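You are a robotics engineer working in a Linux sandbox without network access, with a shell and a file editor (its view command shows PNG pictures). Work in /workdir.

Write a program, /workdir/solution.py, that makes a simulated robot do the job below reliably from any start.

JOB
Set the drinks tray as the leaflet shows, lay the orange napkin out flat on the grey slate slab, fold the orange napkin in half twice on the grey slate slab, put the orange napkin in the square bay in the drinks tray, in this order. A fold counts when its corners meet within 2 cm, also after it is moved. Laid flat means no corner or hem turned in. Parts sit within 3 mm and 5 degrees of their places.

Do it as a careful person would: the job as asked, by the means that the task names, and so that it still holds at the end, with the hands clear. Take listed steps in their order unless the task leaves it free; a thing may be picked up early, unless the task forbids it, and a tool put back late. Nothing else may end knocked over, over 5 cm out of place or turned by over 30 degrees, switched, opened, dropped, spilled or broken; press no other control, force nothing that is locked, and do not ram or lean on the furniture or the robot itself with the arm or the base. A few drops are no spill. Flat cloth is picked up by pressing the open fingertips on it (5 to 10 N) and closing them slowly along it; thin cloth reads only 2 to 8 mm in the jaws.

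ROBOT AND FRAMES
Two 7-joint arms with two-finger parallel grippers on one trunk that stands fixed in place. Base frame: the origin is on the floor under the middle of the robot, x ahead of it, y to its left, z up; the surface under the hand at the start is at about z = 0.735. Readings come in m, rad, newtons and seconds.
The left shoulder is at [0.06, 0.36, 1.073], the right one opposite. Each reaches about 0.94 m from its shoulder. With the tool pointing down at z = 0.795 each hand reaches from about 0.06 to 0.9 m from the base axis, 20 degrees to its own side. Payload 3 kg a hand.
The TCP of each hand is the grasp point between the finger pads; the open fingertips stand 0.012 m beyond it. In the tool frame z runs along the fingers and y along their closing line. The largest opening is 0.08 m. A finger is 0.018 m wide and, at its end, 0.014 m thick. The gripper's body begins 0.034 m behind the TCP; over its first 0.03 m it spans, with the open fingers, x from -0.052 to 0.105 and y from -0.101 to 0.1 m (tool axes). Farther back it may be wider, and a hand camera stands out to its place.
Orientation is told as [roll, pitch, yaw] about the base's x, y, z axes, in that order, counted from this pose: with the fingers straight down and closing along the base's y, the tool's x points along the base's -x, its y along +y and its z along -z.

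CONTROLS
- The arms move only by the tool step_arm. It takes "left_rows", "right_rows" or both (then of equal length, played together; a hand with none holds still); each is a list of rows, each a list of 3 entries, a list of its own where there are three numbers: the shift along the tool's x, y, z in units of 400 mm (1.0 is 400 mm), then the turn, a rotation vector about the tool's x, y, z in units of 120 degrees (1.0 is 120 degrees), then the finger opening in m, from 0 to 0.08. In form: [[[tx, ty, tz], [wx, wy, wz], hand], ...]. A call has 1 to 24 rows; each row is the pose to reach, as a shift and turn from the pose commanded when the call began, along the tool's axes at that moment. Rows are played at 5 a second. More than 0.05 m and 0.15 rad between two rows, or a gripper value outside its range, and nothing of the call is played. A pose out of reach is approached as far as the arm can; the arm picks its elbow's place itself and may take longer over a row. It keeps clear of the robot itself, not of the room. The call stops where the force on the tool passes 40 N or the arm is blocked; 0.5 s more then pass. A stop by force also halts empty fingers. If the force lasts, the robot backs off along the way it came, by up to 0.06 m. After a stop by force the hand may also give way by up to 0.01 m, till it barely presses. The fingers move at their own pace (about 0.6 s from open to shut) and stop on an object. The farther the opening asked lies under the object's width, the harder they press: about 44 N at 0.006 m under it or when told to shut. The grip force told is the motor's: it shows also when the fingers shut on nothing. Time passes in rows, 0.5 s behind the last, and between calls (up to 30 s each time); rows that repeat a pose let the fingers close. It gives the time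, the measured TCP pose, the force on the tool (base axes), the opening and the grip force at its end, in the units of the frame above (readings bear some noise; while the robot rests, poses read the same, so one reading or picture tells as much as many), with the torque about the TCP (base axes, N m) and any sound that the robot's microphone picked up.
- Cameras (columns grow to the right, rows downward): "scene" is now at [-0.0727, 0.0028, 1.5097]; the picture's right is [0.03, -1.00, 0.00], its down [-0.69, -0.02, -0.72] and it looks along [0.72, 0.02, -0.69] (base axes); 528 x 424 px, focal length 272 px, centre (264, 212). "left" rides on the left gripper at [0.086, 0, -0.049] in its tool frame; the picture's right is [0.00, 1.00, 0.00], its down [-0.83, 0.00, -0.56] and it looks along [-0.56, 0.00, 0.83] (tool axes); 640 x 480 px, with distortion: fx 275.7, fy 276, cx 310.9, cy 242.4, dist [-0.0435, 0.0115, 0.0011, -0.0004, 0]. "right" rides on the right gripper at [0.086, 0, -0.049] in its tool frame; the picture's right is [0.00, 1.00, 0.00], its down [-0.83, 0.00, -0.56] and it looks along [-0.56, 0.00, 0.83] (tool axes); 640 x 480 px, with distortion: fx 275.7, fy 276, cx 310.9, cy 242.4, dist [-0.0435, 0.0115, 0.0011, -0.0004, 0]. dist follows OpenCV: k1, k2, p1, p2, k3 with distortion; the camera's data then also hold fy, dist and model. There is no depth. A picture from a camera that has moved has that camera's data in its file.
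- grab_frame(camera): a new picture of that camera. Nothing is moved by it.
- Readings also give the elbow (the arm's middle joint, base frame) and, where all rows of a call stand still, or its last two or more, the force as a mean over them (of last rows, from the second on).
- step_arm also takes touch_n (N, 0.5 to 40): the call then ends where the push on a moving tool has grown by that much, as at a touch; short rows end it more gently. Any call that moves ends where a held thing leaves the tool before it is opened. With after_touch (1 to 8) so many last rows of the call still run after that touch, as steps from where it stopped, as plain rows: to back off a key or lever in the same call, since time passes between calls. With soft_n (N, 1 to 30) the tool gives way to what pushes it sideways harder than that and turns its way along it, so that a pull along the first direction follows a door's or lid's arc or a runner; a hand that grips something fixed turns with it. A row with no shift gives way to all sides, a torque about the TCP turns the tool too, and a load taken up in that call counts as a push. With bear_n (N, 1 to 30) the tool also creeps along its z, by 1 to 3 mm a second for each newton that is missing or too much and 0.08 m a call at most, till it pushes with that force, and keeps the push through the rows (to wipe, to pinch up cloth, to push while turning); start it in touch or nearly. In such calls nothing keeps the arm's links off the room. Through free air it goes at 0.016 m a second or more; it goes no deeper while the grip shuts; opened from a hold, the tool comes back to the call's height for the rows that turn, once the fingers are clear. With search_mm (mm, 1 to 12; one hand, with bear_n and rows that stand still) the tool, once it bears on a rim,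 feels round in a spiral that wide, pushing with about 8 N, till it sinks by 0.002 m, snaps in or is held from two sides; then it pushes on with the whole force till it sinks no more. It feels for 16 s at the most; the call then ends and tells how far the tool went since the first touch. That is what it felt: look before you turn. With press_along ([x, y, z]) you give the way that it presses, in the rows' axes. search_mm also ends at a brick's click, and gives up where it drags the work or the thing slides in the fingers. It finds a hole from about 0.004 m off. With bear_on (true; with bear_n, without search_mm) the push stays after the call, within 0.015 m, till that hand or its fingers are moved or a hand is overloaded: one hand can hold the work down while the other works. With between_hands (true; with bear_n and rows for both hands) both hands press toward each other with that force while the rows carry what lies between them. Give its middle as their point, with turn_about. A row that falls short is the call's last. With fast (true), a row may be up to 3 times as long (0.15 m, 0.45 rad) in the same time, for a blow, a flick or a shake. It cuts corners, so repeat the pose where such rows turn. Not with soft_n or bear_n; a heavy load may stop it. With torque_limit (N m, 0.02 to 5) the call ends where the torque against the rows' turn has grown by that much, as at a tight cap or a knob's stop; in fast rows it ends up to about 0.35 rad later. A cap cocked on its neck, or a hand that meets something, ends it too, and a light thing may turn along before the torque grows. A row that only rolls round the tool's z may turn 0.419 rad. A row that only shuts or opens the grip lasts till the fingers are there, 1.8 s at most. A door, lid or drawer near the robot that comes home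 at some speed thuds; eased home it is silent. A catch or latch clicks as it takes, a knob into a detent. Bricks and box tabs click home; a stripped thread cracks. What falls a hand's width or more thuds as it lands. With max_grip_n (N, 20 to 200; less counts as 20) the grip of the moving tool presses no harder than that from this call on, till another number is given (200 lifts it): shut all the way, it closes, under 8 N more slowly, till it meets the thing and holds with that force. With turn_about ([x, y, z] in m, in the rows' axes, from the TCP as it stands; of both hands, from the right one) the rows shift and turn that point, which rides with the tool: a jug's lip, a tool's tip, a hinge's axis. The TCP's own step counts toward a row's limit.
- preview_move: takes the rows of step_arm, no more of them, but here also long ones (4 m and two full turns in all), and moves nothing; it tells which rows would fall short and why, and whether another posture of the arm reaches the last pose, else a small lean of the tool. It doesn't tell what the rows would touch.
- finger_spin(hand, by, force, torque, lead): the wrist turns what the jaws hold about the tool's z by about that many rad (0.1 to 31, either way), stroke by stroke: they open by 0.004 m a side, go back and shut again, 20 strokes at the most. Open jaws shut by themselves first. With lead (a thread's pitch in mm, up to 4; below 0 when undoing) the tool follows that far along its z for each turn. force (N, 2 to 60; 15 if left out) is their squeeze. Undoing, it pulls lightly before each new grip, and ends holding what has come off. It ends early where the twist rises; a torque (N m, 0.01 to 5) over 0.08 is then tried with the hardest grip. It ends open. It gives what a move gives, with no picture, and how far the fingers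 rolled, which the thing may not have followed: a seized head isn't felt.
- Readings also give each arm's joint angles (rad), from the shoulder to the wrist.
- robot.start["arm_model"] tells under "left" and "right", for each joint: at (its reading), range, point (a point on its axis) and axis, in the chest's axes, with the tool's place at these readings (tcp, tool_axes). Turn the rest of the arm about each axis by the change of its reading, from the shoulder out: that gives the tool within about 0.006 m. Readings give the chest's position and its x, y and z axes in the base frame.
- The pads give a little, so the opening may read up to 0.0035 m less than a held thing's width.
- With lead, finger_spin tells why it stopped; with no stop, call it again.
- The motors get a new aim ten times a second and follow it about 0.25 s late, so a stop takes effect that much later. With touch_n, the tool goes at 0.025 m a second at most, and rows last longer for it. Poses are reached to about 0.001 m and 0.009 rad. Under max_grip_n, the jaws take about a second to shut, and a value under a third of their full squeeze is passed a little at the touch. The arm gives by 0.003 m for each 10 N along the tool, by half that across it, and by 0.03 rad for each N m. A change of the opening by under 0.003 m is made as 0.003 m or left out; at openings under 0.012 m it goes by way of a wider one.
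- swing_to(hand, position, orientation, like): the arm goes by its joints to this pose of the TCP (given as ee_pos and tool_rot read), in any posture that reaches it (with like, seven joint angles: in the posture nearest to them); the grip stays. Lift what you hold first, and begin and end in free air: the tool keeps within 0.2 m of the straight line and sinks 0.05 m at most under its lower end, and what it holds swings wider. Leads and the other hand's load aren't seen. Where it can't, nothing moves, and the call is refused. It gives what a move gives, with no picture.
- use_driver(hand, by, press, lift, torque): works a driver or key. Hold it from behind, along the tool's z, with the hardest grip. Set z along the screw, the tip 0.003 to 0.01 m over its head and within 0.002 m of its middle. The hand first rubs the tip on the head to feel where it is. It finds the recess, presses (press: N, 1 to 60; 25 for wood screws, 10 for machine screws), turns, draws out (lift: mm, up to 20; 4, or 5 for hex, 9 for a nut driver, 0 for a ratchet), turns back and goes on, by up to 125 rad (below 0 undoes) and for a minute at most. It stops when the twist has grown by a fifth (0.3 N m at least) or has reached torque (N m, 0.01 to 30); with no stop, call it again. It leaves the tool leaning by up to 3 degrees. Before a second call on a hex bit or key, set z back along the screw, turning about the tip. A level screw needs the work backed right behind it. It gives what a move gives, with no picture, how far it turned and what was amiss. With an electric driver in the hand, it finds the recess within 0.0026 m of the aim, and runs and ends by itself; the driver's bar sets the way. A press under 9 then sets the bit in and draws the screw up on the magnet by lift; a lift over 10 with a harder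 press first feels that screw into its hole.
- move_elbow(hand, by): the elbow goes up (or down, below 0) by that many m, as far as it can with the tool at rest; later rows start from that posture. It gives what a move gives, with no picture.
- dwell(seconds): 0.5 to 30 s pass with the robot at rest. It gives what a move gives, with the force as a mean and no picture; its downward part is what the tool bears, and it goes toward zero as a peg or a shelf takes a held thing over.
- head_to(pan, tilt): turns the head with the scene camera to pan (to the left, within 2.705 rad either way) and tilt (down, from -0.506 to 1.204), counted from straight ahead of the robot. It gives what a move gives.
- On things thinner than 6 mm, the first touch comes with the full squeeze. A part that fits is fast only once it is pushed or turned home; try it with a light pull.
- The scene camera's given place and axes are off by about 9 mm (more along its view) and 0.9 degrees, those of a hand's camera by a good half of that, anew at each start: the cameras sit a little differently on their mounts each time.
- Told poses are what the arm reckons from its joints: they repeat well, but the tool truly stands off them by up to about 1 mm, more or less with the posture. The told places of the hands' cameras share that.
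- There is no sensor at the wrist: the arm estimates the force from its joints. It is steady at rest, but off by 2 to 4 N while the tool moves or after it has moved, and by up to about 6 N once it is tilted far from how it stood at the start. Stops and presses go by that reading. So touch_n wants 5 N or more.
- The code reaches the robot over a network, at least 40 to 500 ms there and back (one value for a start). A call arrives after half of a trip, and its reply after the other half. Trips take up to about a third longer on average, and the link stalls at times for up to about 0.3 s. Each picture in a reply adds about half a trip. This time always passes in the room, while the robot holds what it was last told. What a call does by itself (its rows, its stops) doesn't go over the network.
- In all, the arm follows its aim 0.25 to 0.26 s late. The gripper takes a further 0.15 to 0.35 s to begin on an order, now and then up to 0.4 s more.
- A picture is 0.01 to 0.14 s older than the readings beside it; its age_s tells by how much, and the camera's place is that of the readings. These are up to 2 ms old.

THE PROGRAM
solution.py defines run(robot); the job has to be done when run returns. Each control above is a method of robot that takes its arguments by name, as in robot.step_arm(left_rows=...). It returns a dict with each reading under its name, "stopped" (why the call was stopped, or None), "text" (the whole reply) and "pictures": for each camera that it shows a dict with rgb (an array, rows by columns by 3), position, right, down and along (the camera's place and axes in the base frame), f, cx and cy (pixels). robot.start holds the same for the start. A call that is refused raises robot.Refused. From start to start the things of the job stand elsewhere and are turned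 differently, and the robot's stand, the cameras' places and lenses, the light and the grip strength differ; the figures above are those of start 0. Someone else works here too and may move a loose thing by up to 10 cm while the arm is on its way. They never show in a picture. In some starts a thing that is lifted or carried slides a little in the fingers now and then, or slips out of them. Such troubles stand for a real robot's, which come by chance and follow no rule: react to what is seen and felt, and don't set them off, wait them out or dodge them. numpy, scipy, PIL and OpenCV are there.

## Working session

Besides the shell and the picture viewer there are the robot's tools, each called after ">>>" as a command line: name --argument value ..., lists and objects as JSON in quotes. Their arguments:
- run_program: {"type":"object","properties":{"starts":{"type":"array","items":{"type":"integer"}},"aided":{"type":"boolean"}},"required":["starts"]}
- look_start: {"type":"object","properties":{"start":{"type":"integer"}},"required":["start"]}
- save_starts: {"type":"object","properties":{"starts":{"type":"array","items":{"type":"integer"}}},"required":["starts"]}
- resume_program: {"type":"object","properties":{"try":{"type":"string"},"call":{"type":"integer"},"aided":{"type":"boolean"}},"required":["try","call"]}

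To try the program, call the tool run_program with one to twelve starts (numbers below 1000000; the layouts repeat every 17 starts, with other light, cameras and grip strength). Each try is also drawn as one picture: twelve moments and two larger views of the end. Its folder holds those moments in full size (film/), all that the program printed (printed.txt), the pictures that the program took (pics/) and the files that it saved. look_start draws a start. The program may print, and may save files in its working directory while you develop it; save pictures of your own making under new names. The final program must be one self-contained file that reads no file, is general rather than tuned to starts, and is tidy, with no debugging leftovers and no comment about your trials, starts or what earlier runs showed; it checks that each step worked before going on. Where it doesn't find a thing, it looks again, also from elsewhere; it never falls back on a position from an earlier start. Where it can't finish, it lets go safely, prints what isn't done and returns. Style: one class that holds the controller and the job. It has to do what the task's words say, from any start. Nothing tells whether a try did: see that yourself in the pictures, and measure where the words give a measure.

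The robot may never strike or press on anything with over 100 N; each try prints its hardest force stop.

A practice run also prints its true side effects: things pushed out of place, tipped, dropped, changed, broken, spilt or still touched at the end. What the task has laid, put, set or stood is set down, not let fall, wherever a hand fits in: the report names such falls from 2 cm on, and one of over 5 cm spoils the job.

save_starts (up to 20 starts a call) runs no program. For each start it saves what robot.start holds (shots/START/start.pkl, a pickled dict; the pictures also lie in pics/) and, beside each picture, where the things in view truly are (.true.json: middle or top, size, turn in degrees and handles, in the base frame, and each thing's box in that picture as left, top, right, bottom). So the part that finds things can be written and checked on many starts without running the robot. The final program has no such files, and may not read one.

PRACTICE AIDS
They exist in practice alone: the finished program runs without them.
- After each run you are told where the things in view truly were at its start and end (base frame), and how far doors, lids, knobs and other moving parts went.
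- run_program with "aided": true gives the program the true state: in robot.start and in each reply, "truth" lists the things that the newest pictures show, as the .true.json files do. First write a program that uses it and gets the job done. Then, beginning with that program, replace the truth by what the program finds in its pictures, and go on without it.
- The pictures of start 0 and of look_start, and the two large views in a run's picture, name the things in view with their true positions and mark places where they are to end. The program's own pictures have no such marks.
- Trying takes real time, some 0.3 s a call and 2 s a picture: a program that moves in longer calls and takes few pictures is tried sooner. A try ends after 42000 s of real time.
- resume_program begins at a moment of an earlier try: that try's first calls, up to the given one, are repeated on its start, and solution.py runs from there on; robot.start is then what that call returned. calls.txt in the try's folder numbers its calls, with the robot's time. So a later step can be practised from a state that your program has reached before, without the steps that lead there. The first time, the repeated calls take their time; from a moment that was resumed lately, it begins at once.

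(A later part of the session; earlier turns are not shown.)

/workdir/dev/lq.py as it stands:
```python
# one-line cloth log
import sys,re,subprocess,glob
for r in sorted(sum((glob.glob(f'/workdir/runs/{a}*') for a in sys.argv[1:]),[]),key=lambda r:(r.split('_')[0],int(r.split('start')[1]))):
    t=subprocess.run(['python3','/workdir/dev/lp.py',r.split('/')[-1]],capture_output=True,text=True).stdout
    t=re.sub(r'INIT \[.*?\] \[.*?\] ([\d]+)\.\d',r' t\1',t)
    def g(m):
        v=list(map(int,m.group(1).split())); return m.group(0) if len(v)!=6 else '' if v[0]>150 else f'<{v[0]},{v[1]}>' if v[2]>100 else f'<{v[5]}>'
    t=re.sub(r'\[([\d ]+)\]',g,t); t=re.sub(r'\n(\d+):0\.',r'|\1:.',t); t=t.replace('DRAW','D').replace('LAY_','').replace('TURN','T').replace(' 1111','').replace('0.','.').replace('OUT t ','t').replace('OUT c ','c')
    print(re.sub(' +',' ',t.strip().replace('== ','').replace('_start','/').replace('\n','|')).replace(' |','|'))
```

>>> run_program --starts '[130,131,132,133,134,135,136,137,138,139,140,141]' --aided true

```text
start 130: the program ran to its end; ended at 999 s after 423 calls; force stops 0; side effects: none; picture: runs/043_start130/film.png
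truly, at the start (base frame, m): walnut drinks tray middle [0.787, -0.067, 0.746], turned -94.0 degrees; walnut wine decanter middle [0.807, -0.332, 0.799], turned -94.0 degrees; amber glass stopper middle [0.735, -0.323, 0.754], turned -86.0 degrees; green liqueur glass middle [0.598, 0.119, 0.762], turned -100.0 degrees; green liqueur glass middle [0.607, 0.017, 0.762], turned 115.0 degrees; green liqueur glass middle [0.534, 0.018, 0.762], turned 168.0 degrees; green liqueur glass middle [0.569, -0.131, 0.762], turned 104.0 degrees; green liqueur glass middle [0.534, -0.219, 0.762], turned -2.0 degrees; green liqueur glass middle [0.604, -0.21, 0.762], turned -153.0 degrees; yellow olive pot middle [0.67, -0.368, 0.759], turned -89.0 degrees; yellow pot lid middle [0.58, -0.338, 0.75], turned -36.0 degrees; orange napkin middle [0.685, 0.237, 0.75], its own corners [[0.693, 0.295, 0.736], [0.732, 0.222, 0.738], [0.739, 0.235, 0.761], [0.588, 0.304, 0.736]], 30% lying open; grey slate slab top [0.72, 0.313, 0.735], turned 0.0 degrees; square bay in the drinks tray top [0.793, 0.028, 0.743], turned -94.0 degrees; wooden stopper ring middle [0.735, -0.323, 0.743], turned -86.0 degrees; brass acorn cap middle [0.785, 0.515, 0.747], turned -90.0 degrees
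truly, at the end (base frame, m): walnut drinks tray middle [0.787, -0.067, 0.746], turned -94.0 degrees; walnut wine decanter middle [0.831, -0.106, 0.807], turned -71.0 degrees; amber glass stopper middle [0.831, -0.106, 0.876], turned 5.0 degrees; green liqueur glass middle [0.775, -0.229, 0.77], turned -146.0 degrees; green liqueur glass middle [0.715, -0.169, 0.77], turned 123.0 degrees; green liqueur glass middle [0.711, -0.225, 0.77], turned 131.0 degrees; green liqueur glass middle [0.779, -0.174, 0.77], turned 96.0 degrees; green liqueur glass middle [0.843, -0.178, 0.77], turned 12.0 degrees; green liqueur glass middle [0.839, -0.234, 0.77], turned -168.0 degrees; yellow olive pot middle [0.734, -0.1, 0.767], turned -98.0 degrees; yellow pot lid middle [0.734, -0.101, 0.799], turned -43.0 degrees; orange napkin middle [0.783, 0.024, 0.746], its own corners [[0.718, -0.035, 0.744], [0.71, -0.033, 0.744], [0.713, -0.023, 0.749], [0.716, -0.029, 0.748]], 27% lying open; grey slate slab top [0.72, 0.313, 0.735], turned 0.0 degrees; square bay in the drinks tray top [0.793, 0.028, 0.743], turned -94.0 degrees; small round cheese middle [0.58, 0.742, 0.756], turned 120.0 degrees; green roof middle [0.645, 0.597, 0.759], turned -90.0 degrees

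start 131: the program ran to its end; ended at 976 s after 417 calls; force stops 0; side effects: none; picture: runs/043_start131/film.png
truly, at the start (base frame, m): walnut drinks tray middle [0.757, -0.132, 0.746], turned -91.0 degrees; walnut wine decanter middle [0.906, -0.432, 0.799], turned -146.0 degrees; amber glass stopper middle [0.808, -0.366, 0.754], turned -91.0 degrees; green liqueur glass middle [0.605, -0.034, 0.762], turned -47.0 degrees; green liqueur glass middle [0.536, -0.023, 0.762], turned 109.0 degrees; green liqueur glass middle [0.569, -0.122, 0.762], turned -4.0 degrees; green liqueur glass middle [0.565, -0.214, 0.762], turned 117.0 degrees; green liqueur glass middle [0.606, -0.292, 0.762], turned -87.0 degrees; green liqueur glass middle [0.655, -0.38, 0.762], turned -109.0 degrees; yellow olive pot middle [0.652, -0.459, 0.759], turned -99.0 degrees; yellow pot lid middle [0.569, -0.412, 0.75], turned -89.0 degrees; orange napkin middle [0.728, 0.174, 0.75], its own corners [[0.736, 0.236, 0.736], [0.811, 0.16, 0.736], [0.711, 0.05, 0.759], [0.628, 0.253, 0.736]], 42% lying open; grey slate slab top [0.72, 0.213, 0.735], turned 0.0 degrees; square bay in the drinks tray top [0.759, -0.037, 0.743], turned -91.0 degrees; green roof middle [0.645, 0.497, 0.759], turned -90.0 degrees; brass acorn cap middle [0.785, 0.415, 0.747], turned -90.0 degrees
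truly, at the end (base frame, m): walnut drinks tray middle [0.757, -0.132, 0.746], turned -91.0 degrees; walnut wine decanter middle [0.803, -0.168, 0.807], turned -153.0 degrees; amber glass stopper middle [0.803, -0.168, 0.875], turned -85.0 degrees; green liqueur glass middle [0.69, -0.237, 0.77], turned -26.0 degrees; green liqueur glass middle [0.69, -0.292, 0.77], turned 152.0 degrees; green liqueur glass middle [0.754, -0.295, 0.77], turned 18.0 degrees; green liqueur glass middle [0.818, -0.296, 0.77], turned 117.0 degrees; green liqueur glass middle [0.754, -0.239, 0.77], turned -51.0 degrees; green liqueur glass middle [0.818, -0.24, 0.77], turned -116.0 degrees; yellow olive pot middle [0.705, -0.167, 0.767], turned -113.0 degrees; yellow pot lid middle [0.706, -0.167, 0.799], turned -97.0 degrees; orange napkin middle [0.751, -0.043, 0.748], its own corners [[0.678, -0.096, 0.748], [0.676, -0.092, 0.748], [0.677, -0.082, 0.744], [0.685, -0.099, 0.749]], 26% lying open; grey slate slab top [0.72, 0.213, 0.735], turned 0.0 degrees; square bay in the drinks tray top [0.759, -0.037, 0.743], turned -91.0 degrees; small round cheese middle [0.58, 0.642, 0.756], turned 120.0 degrees; small round cheese middle [0.58, 0.712, 0.756], turned 50.0 degrees

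start 132: the program ran to its end; ended at 1025 s after 458 calls; force stops 0; side effects: none; picture: runs/043_start132/film.png
truly, at the start (base frame, m): walnut drinks tray middle [0.799, -0.103, 0.746], turned 92.0 degrees; walnut wine decanter middle [0.841, -0.406, 0.799], turned 28.0 degrees; amber glass stopper middle [0.753, -0.501, 0.753], turned 50.0 degrees; green liqueur glass middle [0.538, -0.016, 0.762], turned -107.0 degrees; green liqueur glass middle [0.645, -0.248, 0.762], turned 76.0 degrees; green liqueur glass middle [0.616, 0.008, 0.762], turned -79.0 degrees; green liqueur glass middle [0.645, -0.137, 0.762], turned 66.0 degrees; green liqueur glass middle [0.723, -0.357, 0.762], turned -143.0 degrees; green liqueur glass middle [0.614, -0.384, 0.762], turned 167.0 degrees; yellow olive pot middle [0.558, -0.459, 0.759], turned -83.0 degrees; yellow pot lid middle [0.526, -0.315, 0.75], turned -26.0 degrees; orange napkin middle [0.731, 0.203, 0.749], its own corners [[0.772, 0.239, 0.736], [0.773, 0.151, 0.753], [0.736, 0.153, 0.74], [0.659, 0.297, 0.737]], 36% lying open; grey slate slab top [0.72, 0.213, 0.735], turned 0.0 degrees; square bay in the drinks tray top [0.802, -0.198, 0.743], turned 92.0 degrees; wooden stopper ring middle [0.738, -0.442, 0.743], turned -90.0 degrees; brass acorn cap middle [0.785, 0.415, 0.747], turned -90.0 degrees
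truly, at the end (base frame, m): walnut drinks tray middle [0.799, -0.103, 0.746], turned 92.0 degrees; walnut wine decanter middle [0.753, -0.069, 0.807], turned 50.0 degrees; amber glass stopper middle [0.753, -0.069, 0.875], turned 42.0 degrees; green liqueur glass middle [0.859, 0.005, 0.77], turned -100.0 degrees; green liqueur glass middle [0.733, 0.001, 0.77], turned 90.0 degrees; green liqueur glass middle [0.859, 0.061, 0.77], turned -71.0 degrees; green liqueur glass middle [0.794, 0.059, 0.77], turned 51.0 degrees; green liqueur glass middle [0.731, 0.057, 0.77], turned -136.0 degrees; green liqueur glass middle [0.797, 0.003, 0.77], turned -163.0 degrees; yellow olive pot middle [0.849, -0.066, 0.767], turned -129.0 degrees; yellow pot lid middle [0.85, -0.065, 0.799], turned 4.0 degrees; orange napkin middle [0.792, -0.205, 0.746], its own corners [[0.729, -0.264, 0.744], [0.728, -0.267, 0.752], [0.721, -0.257, 0.753], [0.729, -0.263, 0.752]], 27% lying open; grey slate slab top [0.72, 0.213, 0.735], turned 0.0 degrees; square bay in the drinks tray top [0.802, -0.198, 0.743], turned 92.0 degrees; small round cheese middle [0.58, 0.642, 0.756], turned 120.0 degrees; small round cheese middle [0.58, 0.712, 0.756], turned 50.0 degrees

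start 133: the program ran to its end; ended at 1924 s after 761 calls; force stops 0; side effects: none; picture: runs/043_start133/film.png
truly, at the start (base frame, m): walnut drinks tray middle [0.793, -0.068, 0.746], turned -86.0 degrees; walnut wine decanter middle [0.918, -0.332, 0.799], turned 164.0 degrees; amber glass stopper middle [0.844, -0.331, 0.753], turned 90.0 degrees; green liqueur glass middle [0.604, 0.103, 0.762], turned -145.0 degrees; green liqueur glass middle [0.636, -0.005, 0.762], turned 97.0 degrees; green liqueur glass middle [0.538, 0.013, 0.762], turned 127.0 degrees; green liqueur glass middle [0.634, -0.094, 0.762], turned 107.0 degrees; green liqueur glass middle [0.577, -0.184, 0.762], turned 81.0 degrees; green liqueur glass middle [0.563, -0.09, 0.762], turned -43.0 degrees; yellow olive pot middle [0.655, -0.33, 0.759], turned -96.0 degrees; yellow pot lid middle [0.566, -0.291, 0.75], turned -46.0 degrees; orange napkin middle [0.68, 0.356, 0.753], its own corners [[0.709, 0.403, 0.736], [0.736, 0.315, 0.746], [0.737, 0.331, 0.743], [0.625, 0.449, 0.736]], 27% lying open; grey slate slab top [0.72, 0.313, 0.735], turned 0.0 degrees; square bay in the drinks tray top [0.786, 0.026, 0.743], turned -86.0 degrees; wooden stopper ring middle [0.738, -0.342, 0.743], turned -90.0 degrees
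truly, at the end (base frame, m): walnut drinks tray middle [0.793, -0.068, 0.746], turned -86.0 degrees; walnut wine decanter middle [0.841, -0.101, 0.807], turned 158.0 degrees; amber glass stopper middle [0.842, -0.101, 0.875], turned 106.0 degrees; green liqueur glass middle [0.868, -0.226, 0.77], turned -129.0 degrees; green liqueur glass middle [0.74, -0.235, 0.77], turned 135.0 degrees; green liqueur glass middle [0.799, -0.175, 0.77], turned 128.0 degrees; green liqueur glass middle [0.736, -0.179, 0.77], turned 113.0 degrees; green liqueur glass middle [0.863, -0.17, 0.77], turned 82.0 degrees; green liqueur glass middle [0.803, -0.231, 0.77], turned -15.0 degrees; yellow olive pot middle [0.745, -0.108, 0.767], turned -99.0 degrees; yellow pot lid middle [0.746, -0.108, 0.799], turned -39.0 degrees; orange napkin middle [0.703, 0.312, 0.737], its own corners [[0.576, 0.186, 0.748], [0.584, 0.422, 0.75], [0.821, 0.415, 0.736], [0.831, 0.199, 0.747]], 93% lying open; grey slate slab top [0.72, 0.313, 0.735], turned 0.0 degrees; square bay in the drinks tray top [0.786, 0.026, 0.743], turned -86.0 degrees; small round cheese middle [0.58, 0.742, 0.756], turned 120.0 degrees; green roof middle [0.645, 0.597, 0.759], turned -90.0 degrees

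start 134: the program ran to its end; ended at 1315 s after 564 calls; force stops 0; side effects: none; picture: runs/043_start134/film.png
truly, at the start (base frame, m): walnut drinks tray middle [0.781, -0.096, 0.746], turned -87.0 degrees; walnut wine decanter middle [0.86, -0.349, 0.799], turned -13.0 degrees; amber glass stopper middle [0.753, -0.334, 0.754], turned -82.0 degrees; green liqueur glass middle [0.55, 0.077, 0.762], turned 142.0 degrees; green liqueur glass middle [0.624, -0.284, 0.762], turned 11.0 degrees; green liqueur glass middle [0.561, -0.024, 0.762], turned -105.0 degrees; green liqueur glass middle [0.577, -0.103, 0.762], turned 87.0 degrees; green liqueur glass middle [0.558, -0.167, 0.762], turned -171.0 degrees; green liqueur glass middle [0.555, -0.288, 0.762], turned -122.0 degrees; yellow olive pot middle [0.666, -0.362, 0.759], turned -89.0 degrees; yellow pot lid middle [0.569, -0.383, 0.75], turned 128.0 degrees; orange napkin middle [0.693, 0.332, 0.75], its own corners [[0.708, 0.388, 0.736], [0.747, 0.304, 0.738], [0.74, 0.32, 0.769], [0.608, 0.416, 0.736]], 32% lying open; grey slate slab top [0.72, 0.313, 0.735], turned 0.0 degrees; square bay in the drinks tray top [0.776, -0.001, 0.743], turned -87.0 degrees; wooden stopper ring middle [0.753, -0.334, 0.743], turned -82.0 degrees; brass acorn cap middle [0.785, 0.515, 0.747], turned -90.0 degrees
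truly, at the end (base frame, m): walnut drinks tray middle [0.781, -0.096, 0.746], turned -87.0 degrees; walnut wine decanter middle [0.829, -0.13, 0.807], turned -4.0 degrees; amber glass stopper middle [0.829, -0.131, 0.875], turned -14.0 degrees; green liqueur glass middle [0.852, -0.255, 0.77], turned 156.0 degrees; green liqueur glass middle [0.788, -0.259, 0.77], turned 11.0 degrees; green liqueur glass middle [0.721, -0.206, 0.77], turned -134.0 degrees; green liqueur glass middle [0.724, -0.262, 0.77], turned 85.0 degrees; green liqueur glass middle [0.786, -0.202, 0.77], turned -178.0 degrees; green liqueur glass middle [0.849, -0.2, 0.77], turned -99.0 degrees; yellow olive pot middle [0.733, -0.135, 0.767], turned -126.0 degrees; yellow pot lid middle [0.732, -0.135, 0.799], turned 121.0 degrees; orange napkin middle [0.769, -0.007, 0.746], its own corners [[0.704, -0.067, 0.745], [0.708, -0.072, 0.744], [0.708, -0.071, 0.751], [0.705, -0.066, 0.749]], 26% lying open; grey slate slab top [0.72, 0.313, 0.735], turned 0.0 degrees; square bay in the drinks tray top [0.776, -0.001, 0.743], turned -87.0 degrees; small round cheese middle [0.58, 0.742, 0.756], turned 120.0 degrees; green roof middle [0.645, 0.597, 0.759], turned -90.0 degrees

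start 135: the program ran to its end; ended at 1167 s after 548 calls; force stops 0; side effects: none; picture: runs/043_start135/film.png
truly, at the start (base frame, m): walnut drinks tray middle [0.787, -0.064, 0.746], turned -86.0 degrees; walnut wine decanter middle [0.815, -0.323, 0.799], turned -10.0 degrees; amber glass stopper middle [0.85, -0.394, 0.753], turned 45.0 degrees; green liqueur glass middle [0.595, 0.117, 0.762], turned -90.0 degrees; green liqueur glass middle [0.606, 0.052, 0.762], turned 85.0 degrees; green liqueur glass middle [0.618, -0.01, 0.762], turned 125.0 degrees; green liqueur glass middle [0.583, -0.085, 0.762], turned -84.0 degrees; green liqueur glass middle [0.624, -0.2, 0.762], turned 56.0 degrees; green liqueur glass middle [0.56, -0.296, 0.762], turned -47.0 degrees; yellow olive pot middle [0.662, -0.349, 0.759], turned -81.0 degrees; yellow pot lid middle [0.577, -0.382, 0.75], turned -60.0 degrees; orange napkin middle [0.665, 0.297, 0.751], its own corners [[0.682, 0.332, 0.736], [0.73, 0.276, 0.747], [0.708, 0.279, 0.769], [0.584, 0.379, 0.736]], 30% lying open; grey slate slab top [0.72, 0.313, 0.735], turned 0.0 degrees; square bay in the drinks tray top [0.781, 0.031, 0.743], turned -86.0 degrees; wooden stopper ring middle [0.738, -0.342, 0.743], turned -90.0 degrees; brass acorn cap middle [0.785, 0.515, 0.747], turned -90.0 degrees
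truly, at the end (base frame, m): walnut drinks tray middle [0.787, -0.064, 0.746], turned -86.0 degrees; walnut wine decanter middle [0.836, -0.097, 0.807], turned 6.0 degrees; amber glass stopper middle [0.836, -0.097, 0.874], turned 96.0 degrees; green liqueur glass middle [0.863, -0.221, 0.77], turned -75.0 degrees; green liqueur glass middle [0.73, -0.174, 0.77], turned 48.0 degrees; green liqueur glass middle [0.733, -0.23, 0.77], turned 95.0 degrees; green liqueur glass middle [0.797, -0.226, 0.77], turned -92.0 degrees; green liqueur glass middle [0.794, -0.171, 0.77], turned 56.0 degrees; green liqueur glass middle [0.858, -0.166, 0.77], turned -45.0 degrees; yellow olive pot middle [0.739, -0.103, 0.767], turned -59.0 degrees; yellow pot lid middle [0.739, -0.104, 0.799], turned -60.0 degrees; orange napkin middle [0.775, 0.025, 0.745], its own corners [[0.711, -0.03, 0.744], [0.712, -0.039, 0.744], [0.709, -0.036, 0.747], [0.714, -0.037, 0.751]], 26% lying open; grey slate slab top [0.72, 0.313, 0.735], turned 0.0 degrees; square bay in the drinks tray top [0.781, 0.031, 0.743], turned -86.0 degrees; small round cheese middle [0.58, 0.742, 0.756], turned 120.0 degrees; green roof middle [0.645, 0.597, 0.759], turned -90.0 degrees

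start 136: the program ran to its end; ended at 1022 s after 446 calls; force stops 1, the hardest at 40 N; side effects: none; picture: runs/043_start136/film.png
truly, at the start (base frame, m): walnut drinks tray middle [0.782, -0.018, 0.746], turned 80.0 degrees; walnut wine decanter middle [0.858, -0.311, 0.799], turned -165.0 degrees; amber glass stopper middle [0.745, -0.262, 0.753], turned -100.0 degrees; green liqueur glass middle [0.532, -0.031, 0.762], turned 97.0 degrees; green liqueur glass middle [0.566, 0.134, 0.762], turned 172.0 degrees; green liqueur glass middle [0.595, -0.088, 0.762], turned -99.0 degrees; green liqueur glass middle [0.598, -0.011, 0.762], turned 92.0 degrees; green liqueur glass middle [0.544, -0.296, 0.762], turned -6.0 degrees; green liqueur glass middle [0.606, -0.21, 0.762], turned -73.0 degrees; yellow olive pot middle [0.63, -0.286, 0.759], turned 2.0 degrees; yellow pot lid middle [0.574, -0.374, 0.75], turned -114.0 degrees; orange napkin middle [0.7, 0.343, 0.751], its own corners [[0.73, 0.403, 0.736], [0.717, 0.276, 0.736], [0.732, 0.311, 0.766], [0.619, 0.429, 0.736]], 31% lying open; grey slate slab top [0.72, 0.313, 0.735], turned 0.0 degrees; square bay in the drinks tray top [0.765, -0.111, 0.743], turned 80.0 degrees; wooden stopper ring middle [0.738, -0.342, 0.743], turned -90.0 degrees; brass acorn cap middle [0.785, 0.515, 0.747], turned -90.0 degrees
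truly, at the end (base frame, m): walnut drinks tray middle [0.781, -0.018, 0.746], turned 80.0 degrees; walnut wine decanter middle [0.742, 0.025, 0.807], turned 165.0 degrees; amber glass stopper middle [0.742, 0.024, 0.874], turned -39.0 degrees; green liqueur glass middle [0.863, 0.076, 0.77], turned 82.0 degrees; green liqueur glass middle [0.871, 0.132, 0.77], turned 179.0 degrees; green liqueur glass middle [0.799, 0.088, 0.77], turned -114.0 degrees; green liqueur glass middle [0.808, 0.143, 0.77], turned 143.0 degrees; green liqueur glass middle [0.746, 0.153, 0.77], turned -21.0 degrees; green liqueur glass middle [0.735, 0.098, 0.77], turned -22.0 degrees; yellow olive pot middle [0.837, 0.009, 0.767], turned 53.0 degrees; yellow pot lid middle [0.838, 0.01, 0.799], turned 171.0 degrees; orange napkin middle [0.758, -0.117, 0.746], its own corners [[0.684, -0.157, 0.744], [0.682, -0.163, 0.748], [0.676, -0.153, 0.747], [0.68, -0.159, 0.748]], 27% lying open; grey slate slab top [0.72, 0.313, 0.735], turned 0.0 degrees; square bay in the drinks tray top [0.765, -0.111, 0.743], turned 80.0 degrees; small round cheese middle [0.58, 0.742, 0.756], turned 120.0 degrees; green roof middle [0.645, 0.597, 0.759], turned -90.0 degrees

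start 137: the program ran to its end; ended at 249 s after 100 calls; force stops 0; side effects: none; picture: runs/043_start137/film.png
truly, at the start (base frame, m): walnut drinks tray middle [0.784, -0.059, 0.746], turned -89.0 degrees; walnut wine decanter middle [0.973, -0.33, 0.799], turned -107.0 degrees; amber glass stopper middle [0.834, -0.371, 0.754], turned -84.0 degrees; green liqueur glass middle [0.594, 0.109, 0.762], turned 97.0 degrees; green liqueur glass middle [0.589, 0.049, 0.762], turned -99.0 degrees; green liqueur glass middle [0.61, -0.146, 0.762], turned -162.0 degrees; green liqueur glass middle [0.573, -0.317, 0.762], turned 8.0 degrees; green liqueur glass middle [0.806, -0.31, 0.762], turned 171.0 degrees; green liqueur glass middle [0.562, -0.227, 0.762], turned -165.0 degrees; yellow olive pot middle [0.56, -0.058, 0.759], turned 144.0 degrees; yellow pot lid middle [0.657, -0.32, 0.75], turned -22.0 degrees; orange napkin middle [0.666, 0.261, 0.752], its own corners [[0.658, 0.32, 0.736], [0.726, 0.219, 0.736], [0.704, 0.271, 0.776], [0.581, 0.305, 0.735]], 28% lying open; square bay in the drinks tray top [0.782, 0.036, 0.743], turned -89.0 degrees; wooden stopper ring middle [0.834, -0.371, 0.743], turned -84.0 degrees; brass acorn cap middle [0.785, 0.515, 0.747], turned -90.0 degrees; brass acorn cap middle [0.84, 0.515, 0.747], turned -90.0 degrees
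truly, at the end (base frame, m): walnut drinks tray middle [0.783, -0.059, 0.746], turned -89.0 degrees; walnut wine decanter middle [0.988, -0.333, 0.799], turned -105.0 degrees; amber glass stopper middle [0.834, -0.371, 0.754], turned -84.0 degrees; green liqueur glass middle [0.594, 0.109, 0.762], turned 97.0 degrees; green liqueur glass middle [0.589, 0.049, 0.762], turned -99.0 degrees; green liqueur glass middle [0.61, -0.146, 0.762], turned -162.0 degrees; green liqueur glass middle [0.573, -0.317, 0.762], turned 8.0 degrees; green liqueur glass middle [0.806, -0.31, 0.762], turned 171.0 degrees; green liqueur glass middle [0.562, -0.227, 0.762], turned -165.0 degrees; yellow olive pot middle [0.56, -0.058, 0.759], turned 144.0 degrees; yellow pot lid middle [0.657, -0.32, 0.75], turned -22.0 degrees; orange napkin middle [0.666, 0.261, 0.752], its own corners [[0.658, 0.32, 0.736], [0.726, 0.219, 0.736], [0.704, 0.271, 0.776], [0.581, 0.305, 0.735]], 28% lying open; grey slate slab top [0.72, 0.313, 0.735], turned 0.0 degrees; square bay in the drinks tray top [0.781, 0.036, 0.743], turned -89.0 degrees; small round cheese middle [0.58, 0.742, 0.756], turned 120.0 degrees; green roof middle [0.645, 0.597, 0.759], turned -90.0 degrees

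start 138: the program ran to its end; ended at 1859 s after 745 calls; force stops 0; side effects: none; picture: runs/043_start138/film.png
truly, at the start (base frame, m): walnut drinks tray middle [0.768, -0.121, 0.746], turned 89.0 degrees; walnut wine decanter middle [0.834, -0.383, 0.799], turned -37.0 degrees; amber glass stopper middle [0.655, -0.351, 0.753], turned 99.0 degrees; green liqueur glass middle [0.524, -0.009, 0.762], turned -158.0 degrees; green liqueur glass middle [0.607, -0.051, 0.762], turned -98.0 degrees; green liqueur glass middle [0.612, -0.175, 0.762], turned 101.0 degrees; green liqueur glass middle [0.569, 0.068, 0.762], turned -89.0 degrees; green liqueur glass middle [0.612, -0.257, 0.762], turned -163.0 degrees; green liqueur glass middle [0.525, -0.321, 0.762], turned -138.0 degrees; yellow olive pot middle [0.654, -0.425, 0.759], turned -81.0 degrees; yellow pot lid middle [0.567, -0.409, 0.75], turned -79.0 degrees; orange napkin middle [0.711, 0.222, 0.752], its own corners [[0.747, 0.256, 0.736], [0.753, 0.17, 0.764], [0.749, 0.187, 0.766], [0.68, 0.33, 0.736]], 30% lying open; grey slate slab top [0.72, 0.263, 0.735], turned 0.0 degrees; square bay in the drinks tray top [0.766, -0.216, 0.743], turned 89.0 degrees; wooden stopper ring middle [0.738, -0.392, 0.743], turned -90.0 degrees; green roof middle [0.645, 0.547, 0.759], turned -90.0 degrees
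truly, at the end (base frame, m): walnut drinks tray middle [0.768, -0.121, 0.746], turned 89.0 degrees; walnut wine decanter middle [0.723, -0.086, 0.807], turned -13.0 degrees; amber glass stopper middle [0.723, -0.085, 0.875], turned 88.0 degrees; green liqueur glass middle [0.835, -0.017, 0.77], turned -172.0 degrees; green liqueur glass middle [0.771, 0.041, 0.77], turned -90.0 degrees; green liqueur glass middle [0.707, -0.015, 0.77], turned 90.0 degrees; green liqueur glass middle [0.835, 0.04, 0.77], turned -74.0 degrees; green liqueur glass middle [0.707, 0.043, 0.77], turned 114.0 degrees; green liqueur glass middle [0.771, -0.015, 0.77], turned -116.0 degrees; yellow olive pot middle [0.818, -0.086, 0.767], turned -63.0 degrees; yellow pot lid middle [0.819, -0.086, 0.799], turned -56.0 degrees; orange napkin middle [0.756, -0.222, 0.747], its own corners [[0.68, -0.268, 0.747], [0.688, -0.28, 0.744], [0.687, -0.281, 0.744], [0.691, -0.272, 0.744]], 26% lying open; grey slate slab top [0.72, 0.263, 0.735], turned 0.0 degrees; square bay in the drinks tray top [0.766, -0.216, 0.743], turned 89.0 degrees; small round cheese middle [0.58, 0.692, 0.756], turned 120.0 degrees; green roof middle [0.645, 0.547, 0.759], turned -90.0 degrees

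start 139: the program ran to its end; ended at 957 s after 428 calls; force stops 0; side effects: none; picture: runs/043_start139/film.png
truly, at the start (base frame, m): walnut drinks tray middle [0.796, -0.043, 0.746], turned -87.0 degrees; walnut wine decanter middle [0.932, -0.327, 0.799], turned 167.0 degrees; amber glass stopper middle [0.736, -0.292, 0.754], turned -81.0 degrees; green liqueur glass middle [0.637, 0.107, 0.762], turned -52.0 degrees; green liqueur glass middle [0.574, -0.005, 0.762], turned -92.0 degrees; green liqueur glass middle [0.61, -0.161, 0.762], turned 88.0 degrees; green liqueur glass middle [0.629, -0.069, 0.762], turned -168.0 degrees; green liqueur glass middle [0.54, -0.11, 0.762], turned 18.0 degrees; green liqueur glass middle [0.652, -0.307, 0.762], turned -118.0 degrees; yellow olive pot middle [0.819, -0.303, 0.759], turned 5.0 degrees; yellow pot lid middle [0.563, -0.26, 0.75], turned -92.0 degrees; orange napkin middle [0.712, 0.366, 0.751], its own corners [[0.708, 0.426, 0.736], [0.778, 0.365, 0.736], [0.714, 0.301, 0.736], [0.622, 0.434, 0.736]], 33% lying open; grey slate slab top [0.72, 0.313, 0.735], turned 0.0 degrees; square bay in the drinks tray top [0.791, 0.052, 0.743], turned -87.0 degrees; wooden stopper ring middle [0.736, -0.292, 0.743], turned -81.0 degrees
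truly, at the end (base frame, m): walnut drinks tray middle [0.797, -0.043, 0.746], turned -86.0 degrees; walnut wine decanter middle [0.845, -0.077, 0.807], turned 161.0 degrees; amber glass stopper middle [0.846, -0.077, 0.875], turned -52.0 degrees; green liqueur glass middle [0.743, -0.21, 0.77], turned -28.0 degrees; green liqueur glass middle [0.871, -0.202, 0.77], turned -69.0 degrees; green liqueur glass middle [0.802, -0.15, 0.77], turned 59.0 degrees; green liqueur glass middle [0.739, -0.153, 0.77], turned -159.0 degrees; green liqueur glass middle [0.806, -0.205, 0.77], turned 3.0 degrees; green liqueur glass middle [0.866, -0.146, 0.77], turned -110.0 degrees; yellow olive pot middle [0.748, -0.083, 0.767], turned -1.0 degrees; yellow pot lid middle [0.748, -0.083, 0.799], turned -145.0 degrees; orange napkin middle [0.787, 0.045, 0.748], its own corners [[0.72, -0.015, 0.75], [0.715, -0.01, 0.75], [0.717, 0.005, 0.744], [0.727, -0.017, 0.752]], 25% lying open; grey slate slab top [0.72, 0.313, 0.735], turned 0.0 degrees; square bay in the drinks tray top [0.791, 0.052, 0.743], turned -86.0 degrees; small round cheese middle [0.58, 0.742, 0.756], turned 120.0 degrees; green roof middle [0.645, 0.597, 0.759], turned -90.0 degrees

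start 140: the program ran to its end; ended at 2465 s after 927 calls; force stops 0; side effects: none; picture: runs/043_start140/film.png
truly, at the start (base frame, m): walnut drinks tray middle [0.787, -0.091, 0.746], turned -95.0 degrees; walnut wine decanter middle [0.877, -0.354, 0.799], turned -11.0 degrees; amber glass stopper middle [0.614, -0.13, 0.753], turned 113.0 degrees; green liqueur glass middle [0.559, 0.097, 0.762], turned -105.0 degrees; green liqueur glass middle [0.621, 0.028, 0.762], turned 128.0 degrees; green liqueur glass middle [0.628, -0.059, 0.762], turned 58.0 degrees; green liqueur glass middle [0.547, -0.119, 0.762], turned 57.0 degrees; green liqueur glass middle [0.622, -0.281, 0.762], turned 0.0 degrees; green liqueur glass middle [0.628, -0.203, 0.762], turned -123.0 degrees; yellow olive pot middle [0.668, -0.357, 0.759], turned -78.0 degrees; yellow pot lid middle [0.577, -0.367, 0.75], turned 25.0 degrees; orange napkin middle [0.728, 0.286, 0.75], its own corners [[0.766, 0.341, 0.736], [0.786, 0.238, 0.736], [0.677, 0.166, 0.736], [0.679, 0.39, 0.737]], 40% lying open; grey slate slab top [0.72, 0.313, 0.735], turned 0.0 degrees; square bay in the drinks tray top [0.795, 0.003, 0.743], turned -95.0 degrees; wooden stopper ring middle [0.738, -0.342, 0.743], turned -90.0 degrees; leaflet middle [1.025, -0.048, 0.868], turned -91.0 degrees
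truly, at the end (base frame, m): walnut drinks tray middle [0.787, -0.091, 0.746], turned -95.0 degrees; walnut wine decanter middle [0.831, -0.131, 0.807], turned -23.0 degrees; amber glass stopper middle [0.831, -0.131, 0.874], turned -23.0 degrees; green liqueur glass middle [0.837, -0.258, 0.77], turned -136.0 degrees; green liqueur glass middle [0.774, -0.253, 0.77], turned 91.0 degrees; green liqueur glass middle [0.714, -0.192, 0.77], turned -2.0 degrees; green liqueur glass middle [0.778, -0.198, 0.77], turned 28.0 degrees; green liqueur glass middle [0.841, -0.203, 0.77], turned 8.0 degrees; green liqueur glass middle [0.711, -0.248, 0.77], turned -166.0 degrees; yellow olive pot middle [0.735, -0.123, 0.767], turned -108.0 degrees; yellow pot lid middle [0.735, -0.123, 0.799], turned 47.0 degrees; orange napkin middle [0.617, 0.246, 0.738], its own corners [[0.675, 0.316, 0.736], [0.678, 0.311, 0.736], [0.68, 0.303, 0.741], [0.679, 0.305, 0.74]], 27% lying open; grey slate slab top [0.72, 0.313, 0.735], turned 0.0 degrees; square bay in the drinks tray top [0.795, 0.003, 0.743], turned -95.0 degrees; small round cheese middle [0.58, 0.742, 0.756], turned 120.0 degrees; green roof middle [0.645, 0.597, 0.759], turned -90.0 degrees

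start 141: the program ran to its end; ended at 1120 s after 503 calls; force stops 0; side effects: none; picture: runs/043_start141/film.png
truly, at the start (base frame, m): walnut drinks tray middle [0.797, 0.003, 0.746], turned 90.0 degrees; walnut wine decanter middle [0.843, -0.369, 0.799], turned 52.0 degrees; amber glass stopper middle [0.926, -0.279, 0.753], turned -37.0 degrees; green liqueur glass middle [0.557, 0.003, 0.762], turned -32.0 degrees; green liqueur glass middle [0.633, 0.037, 0.762], turned 76.0 degrees; green liqueur glass middle [0.766, -0.281, 0.762], turned 75.0 degrees; green liqueur glass middle [0.621, -0.059, 0.762], turned 174.0 degrees; green liqueur glass middle [0.601, -0.139, 0.762], turned -96.0 degrees; green liqueur glass middle [0.623, -0.248, 0.762], turned -113.0 degrees; yellow olive pot middle [0.664, -0.352, 0.759], turned -106.0 degrees; yellow pot lid middle [0.571, -0.369, 0.75], turned -63.0 degrees; orange napkin middle [0.715, 0.344, 0.754], its own corners [[0.753, 0.38, 0.736], [0.753, 0.28, 0.75], [0.736, 0.302, 0.783], [0.684, 0.44, 0.738]], 25% lying open; grey slate slab top [0.72, 0.313, 0.735], turned 0.0 degrees; square bay in the drinks tray top [0.798, -0.092, 0.743], turned 90.0 degrees
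truly, at the end (base frame, m): walnut drinks tray middle [0.797, 0.003, 0.746], turned 90.0 degrees; walnut wine decanter middle [0.751, 0.038, 0.807], turned 46.0 degrees; amber glass stopper middle [0.751, 0.039, 0.875], turned -37.0 degrees; green liqueur glass middle [0.86, 0.167, 0.77], turned -54.0 degrees; green liqueur glass middle [0.795, 0.166, 0.77], turned 61.0 degrees; green liqueur glass middle [0.731, 0.164, 0.77], turned 75.0 degrees; green liqueur glass middle [0.796, 0.11, 0.77], turned 136.0 degrees; green liqueur glass middle [0.861, 0.109, 0.77], turned -119.0 degrees; green liqueur glass middle [0.732, 0.109, 0.77], turned -106.0 degrees; yellow olive pot middle [0.847, 0.04, 0.767], turned -77.0 degrees; yellow pot lid middle [0.847, 0.04, 0.799], turned -40.0 degrees; orange napkin middle [0.788, -0.096, 0.746], its own corners [[0.72, -0.151, 0.746], [0.727, -0.158, 0.749], [0.722, -0.156, 0.749], [0.721, -0.154, 0.748]], 26% lying open; grey slate slab top [0.72, 0.313, 0.735], turned 0.0 degrees; square bay in the drinks tray top [0.798, -0.092, 0.743], turned 90.0 degrees; small round cheese middle [0.58, 0.742, 0.756], turned 120.0 degrees; green roof middle [0.645, 0.597, 0.759], turned -90.0 degrees
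```

```bash
cd /workdir; python3 dev/lq.py 043 | cut -c1-1500; python3 dev/t_chk.py 043 | cut -c1-140
```

```text
043/130 t433|79:.3 0101 OPEN p1.9 t288~2 p1.8 S321 L.67 c238~1 p1.8 S236 H.77 L.77|86:.79 D|87:.97 FOLD D|88:.96|93:.5 <7,7> T|94:.49 <7,8>|95:.49 <7,8> FOLD D|96:.49 <7,9>|101:.26 <14> STOW tray 102 [.2 . 1.7] [.94] T|103:.26 <13> D|104:.27 <15> tray 112 [-.2 .1 -.8] [.94] 1110 <14> END
043/131 t435|79:.42 0001 OPEN p11.0 t250~2 p1.9 S289 L.78 c228~0 p2.2 S236 H.85 L.70|86:.74 D|87:.96 FOLD D|88:.95|93:.5 <9,13> T|94:.5 <9,13> FOLD D|95:.5 <10,13>|100:.27 <17> STOW tray 101 [ 1.3 -.8 -2.1] [.94] T|102:.26 <17> D|103:.26 <17> tray 111 [-.1 -.3 .3] [.92] <19> END
043/132 t494|82:.36 0001 OPEN p2.4 t286~0 p2.0 S317 L.83 c238~0 p1.9 S237 H.76 L.75|89:.79 D|90:.98 FOLD D|91:.95 SWING right False [ .38 -.56 1.03] True [-2.44 1.12 2.05 2.58 -.94 1.43 -.03] [ . . -.] None|96:.49 <8,11> T|97:.5 <8,11>|98:.49 <8,11> FOLD D|99:.5 <8,11>|104:.27 1101 <16> STOW tray 105 [ .2 -.5 -3.1] [.97] T|106:.26 0111 <16> D|107:.26 <19> tray 115 [ .1 -. .9] [.97] 0111 <14> END
043/133 t600|105:.27 0001 OPEN p2.3 t271~26 p2.5 S294 L.54 c164~1 p2.2 t328~1 p.0 p2.6 S335 L.51 c187~12 p2.0 S223 H.54 H.53 H.54 H.53 L.88 !r(arm)|120:.84 1010 D|121:.91 1010 WIPE|122:.93 0010 TAKE p2.2 p2.6 S234 H.81 L.67|127:.72 1011 D|128:.95 1010 WIPE|129:.97 1011 TAKE p2.2 p2.2 S235 H.83 L.71|134:.75 1011 D|135:.96 1011 WIPE|136:.96 1010 OPEN p2.2 t305~3 p1.7 S321 L.69 c223~8 p4.6 S233 H.75 L.63|143:.68 1001 D|144:.94 1011 WIPE|145:.95 1011 TAKE p2.2 p2.2 S234 H.81 L.68|150:.74 1001 D|151:.95 1011 WIPE|152:.95 1011 TAKE p2.2 p2.2 S235 H.84 L.70|157:.74 1001 D|158:.96 1011 WIPE|159:.96 1011 OPEN p1.9 t252~23 p2.6 S247 L.45 c191~48 p3.4 S210 H.20 H.19 H.20 H.20 L.42 !r(arm)|169:.43 0000 D|170:.45 0001 OPEN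 p2.2 t196~96 p1.8 t253~1 p2.0 S286 L.79 c203~13 p2.6 S208 H.68 L.63|179:.68 1110 D|180:.91 D|181:.92 1011 WIPE Not done: lay the napkin out flat, fold the napkin twice, put the napkin in the bay (the napkin does not lie flat) END
043/134 t401|79:.32 0101 OPEN p2.3 t267~1 p2.0 S317 L.77 c243~1 p2.0 S235 H.81 L.70|86:.75 D|87:.97 FOLD D|88:.96 MIS right scoop>pinches|90:.9 D|91:.97 D|92:.95|97:.5 1001 <13,23> MIS fold>folded|98:.5 1001 OPEN p3.9 t284~35 p2.0 S295 L.64 c184~2 p2.0 S186 H.81 L.72|105:.79 D|106:.96 FOLD D|107:.96|112:.5 <8,9> T|113:.5 <7,9>|114:.5 <6,8> FOLD D|115:.5 <7,9>|120:.27 <9> STOW tray 121 [.5 1.4 .3] [.92] T|122:.26 <9> D|123:.26 <14> tray 131 [ .1 -.1 -.1] [.88] <8> END
043/135 t660|127:.3 0001 OPEN p2.0 t253~15 p2.0 S295 L.37 c204~0 p2.0 S235 H.70 L.62|134:.67 D|135:.97 FOLD D|136:.96|141:.49 <9,10> T|142:.5 <9,10>|143:.49 <8,10> FOLD D|144:.49 <9,13>|149:.26 <9> STOW tray 150 [ .8 -. 4.5] [.92] T|151:.27 <9> D|152:.27 <10> tray 160 [ .2 -.6 -1.4] [.9] <10> END
043/136 t473|81:.31 0101 OPEN p9.0 t276~0 p1.6 S323 L.81 c238~1 p2.1 S237 H.83 L.76|88:.78 D|89:.97 FOLD D !l(force)|90:.96|95:.51 <9,13> T|96:.51 <10,13>|97:.5 <9,13> FOLD D|98:.51 <10,10>|103:.26 <12> STOW tray 104 [ .4 .1 -1.4] [.98] T|105:.26 <12>|106:.27 <11> D|107:.26 <12> tray 115 [ .2 -.2 .3] [.99] 0111 <12> END
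043/137
043/138 t459|79:.3 0010 OPEN p2.1 t291~2 p2.1 S317 L.80 c237~1 p2.1 S236 H.84 L.72|86:.76 D|87:.96 FOLD D|88:.94|93:.49 1001 <32,47> MIS fold>folded !l(reach)|94:.49 1001 OPEN p1.9 t240~1 p.0 p.0 p.0 MIS right pinch_corner|99:.35 0100 OPEN p1.9 t170~0 p1.7 t294~14 p1.7 S319 L.52 c220~1 p2.3 S236 H.57 L.53|108:.57 1011 D|109:.96 1011 WIPE|110:.96 1011 TAKE p2.1 p2.3 S230 H.89 L.69|115:.73 1011 D|116:.95 1010 WIPE|117:.96 1011 TAKE p2.1 !l(lost) p1.7 S230 H.85 L.71|122:.75 1011 D|123:.97 1011 WIPE|124:.97 1011 OPEN p2.1 t286~8 t292~4 p2.3 S308 L.55 c196~1 p8.9 S234 H.82 L.70|132:.72 1011 D|133:.94 1011 WIPE|134:.96 FOLD D|135:.94|140:.5 <10,11> T|141:.5 <10,10> FOLD D|142:.5 <10,10>|147:.26 1011 <12> STOW tray 148 [-.2 .1 -.1] [.94] T|149:.26 <12> D|150:.26 <13> tray 158 [ .1 -.2 .1] [.94] 0111 <15> END
043/139 t400|79:.33 0001 OPEN p2.4 t266~1 p1.9 S294 L.86 c233~3 p1.9 S235 H.83 L.71|86:.72 D|87:.95 FOLD D|88:.94|93:.49 <3,12> T|94:.49 <3,13>|95:.5 <3,13> FOLD D|96:.49 <2,13>|101:.26 <17> STOW tray 102 [ .4 -.2 3.6] [.91] T|103:.26 1110 <22> D|104:.26 <22> tray 112 [ .2 -.4 -1.2] [.88] 0111 <25> END
043/140 t688|114:.4 1010 OPEN p1.9 t258~20 p.0 p.0 p.0 MIS right pinch_corner|119:.43 1100 D|120:.58 0100 OPEN p2.3 t210~23 p2.3 t239~17 p2.3 S253 L.79 c274~2 p1.9 S236 H.44 H.43 H.44 H.44 L.58|132:.54 0010 OPEN p11.8 !l(lost) MIS left trail>carry>pinches|133:.55 1010 OPEN p2.3 t249~18 !r(arm) MIS right pinch_corner>hover>arrival|135:.61 1100 D|136:.62 1100 OPEN p2.3 t220~26 !r(arm) MIS right pinch_corner>hover>arrival !r(arm)|138:.52 0110 D|139:.8 1110 OPEN p1.9 t288~1 p1.9 S323 L.49 c197~2 p1.9 S206 H.80 L.70|146:.72 D|147:.96 FOLD D|148:.95|153:.49 1101 <10,14> T|154:.49 <10,15>|155:.5 <10,14> FOLD D|156:.5 1011 <9,16> MIS right scoop>pinches|158:.5 0011 <9,16> D|159:.51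 <9,15> D|160:.49 0111 <5,15> MIS right scoop>pinches|162:.48 0101 <15,23> D|163:.51 1101 <16,24> MIS fold>take_hem|164:.51 1101 OPEN p1.9 t268~3 p1.9 S303 L.53 c171~2 p1.9 t324~1 p1.9 S337 L.58 c229~2 p2.3 S233 H.81 L.71|175:.72 1011 D|176:.97 1110 WIPE|177:.97 1010 TAKE p2.3 p1.9 S222 H.81 L.72|182:.74 1011 D|183:.97 1010 WIPE|184:.98 FOLD D|185:.94|190:.51 <9,14> T|191:.51 <9,13>|192:.5 <9,14> FOLD D|193:.51 1110 <12,13> Not done: fold the napkin twice, put the napkin in the bay (time) END
043/141 t521|87:.25 0001 OPEN p1.6 t254~12 !r(arm) MIS right pinch_corner>hover>arrival|89:.37 1000 OPEN p8.3 t246~23 p1.4 S285 L.42 c221~2 p1.6 S235 H.65 L.69|96:.73 D|97:.98 FOLD D|98:.97|103:.51 <4,4> T|104:.51 <4,5>|105:.51 <4,4> FOLD D|106:.52 <4,4>|111:.26 <7> STOW tray 112 [ .3 -.1 1.2] [.88] T|113:.26 <7>|114:.26 1011 <7> D|115:.26 <10> tray 123 [-.1 -.2 -1.9] [.83] <10> END
043/141 [0,3,2] [6,4,8] [[3,0,3],[4,-2,0]] 7 ([-1,4,-1],[4,6])
043/130 [-3,4,3] [4,4,4] [[-1,-7,0],[-7,-2,1]] 14 ([-7,7,0],[7,2])
043/134 [1,-1,1] [8,12,2] [[-5,-6,0],[-4,-7,3]] 9 ([-2,5,3],[4,8])
043/135 [4,-1,2] [6,4,6] [[-9,-1,0],[-2,0,10]] 9 ([-2,3,2],[4,8])
043/138 [-1,2,1] [5,4,6] [[-3,-9,3],[-9,-5,3]] 12 ([4,0,-2],[9,12])
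043/132 [0,-1,4] [6,2,6] [[0,0,11],[7,-4,0]] 16 ([-2,8,-2],[10,18])
043/139 [-2,4,2] [6,4,4] [[7,-5,9],[0,1,3]] 17 ([-4,3,2],[4,8])
043/136 [1,-1,3] [5,6,2] [[6,2,7],[-9,1,9]] 12 ([-2,5,5],[6,12])
043/131 [-1,4,3] [6,4,4] [[11,2,7],[0,0,9]] 16 ([1,4,0],[4,6])
043/140 [0,2,-2] [6,4,2] [[-11,0,8],[9,-1,0]] None None
043/140 [-8,-3,1] [8,6,12] [[1,6,13],[6,-5,7]] None None
043/134 [0,-10,7] [11,14,25] [[9,9,3],[-18,9,11]] None None
043/138 [-14,-9,2] [18,48,10] [[2,47,1],[-9,-31,0]] None None
```

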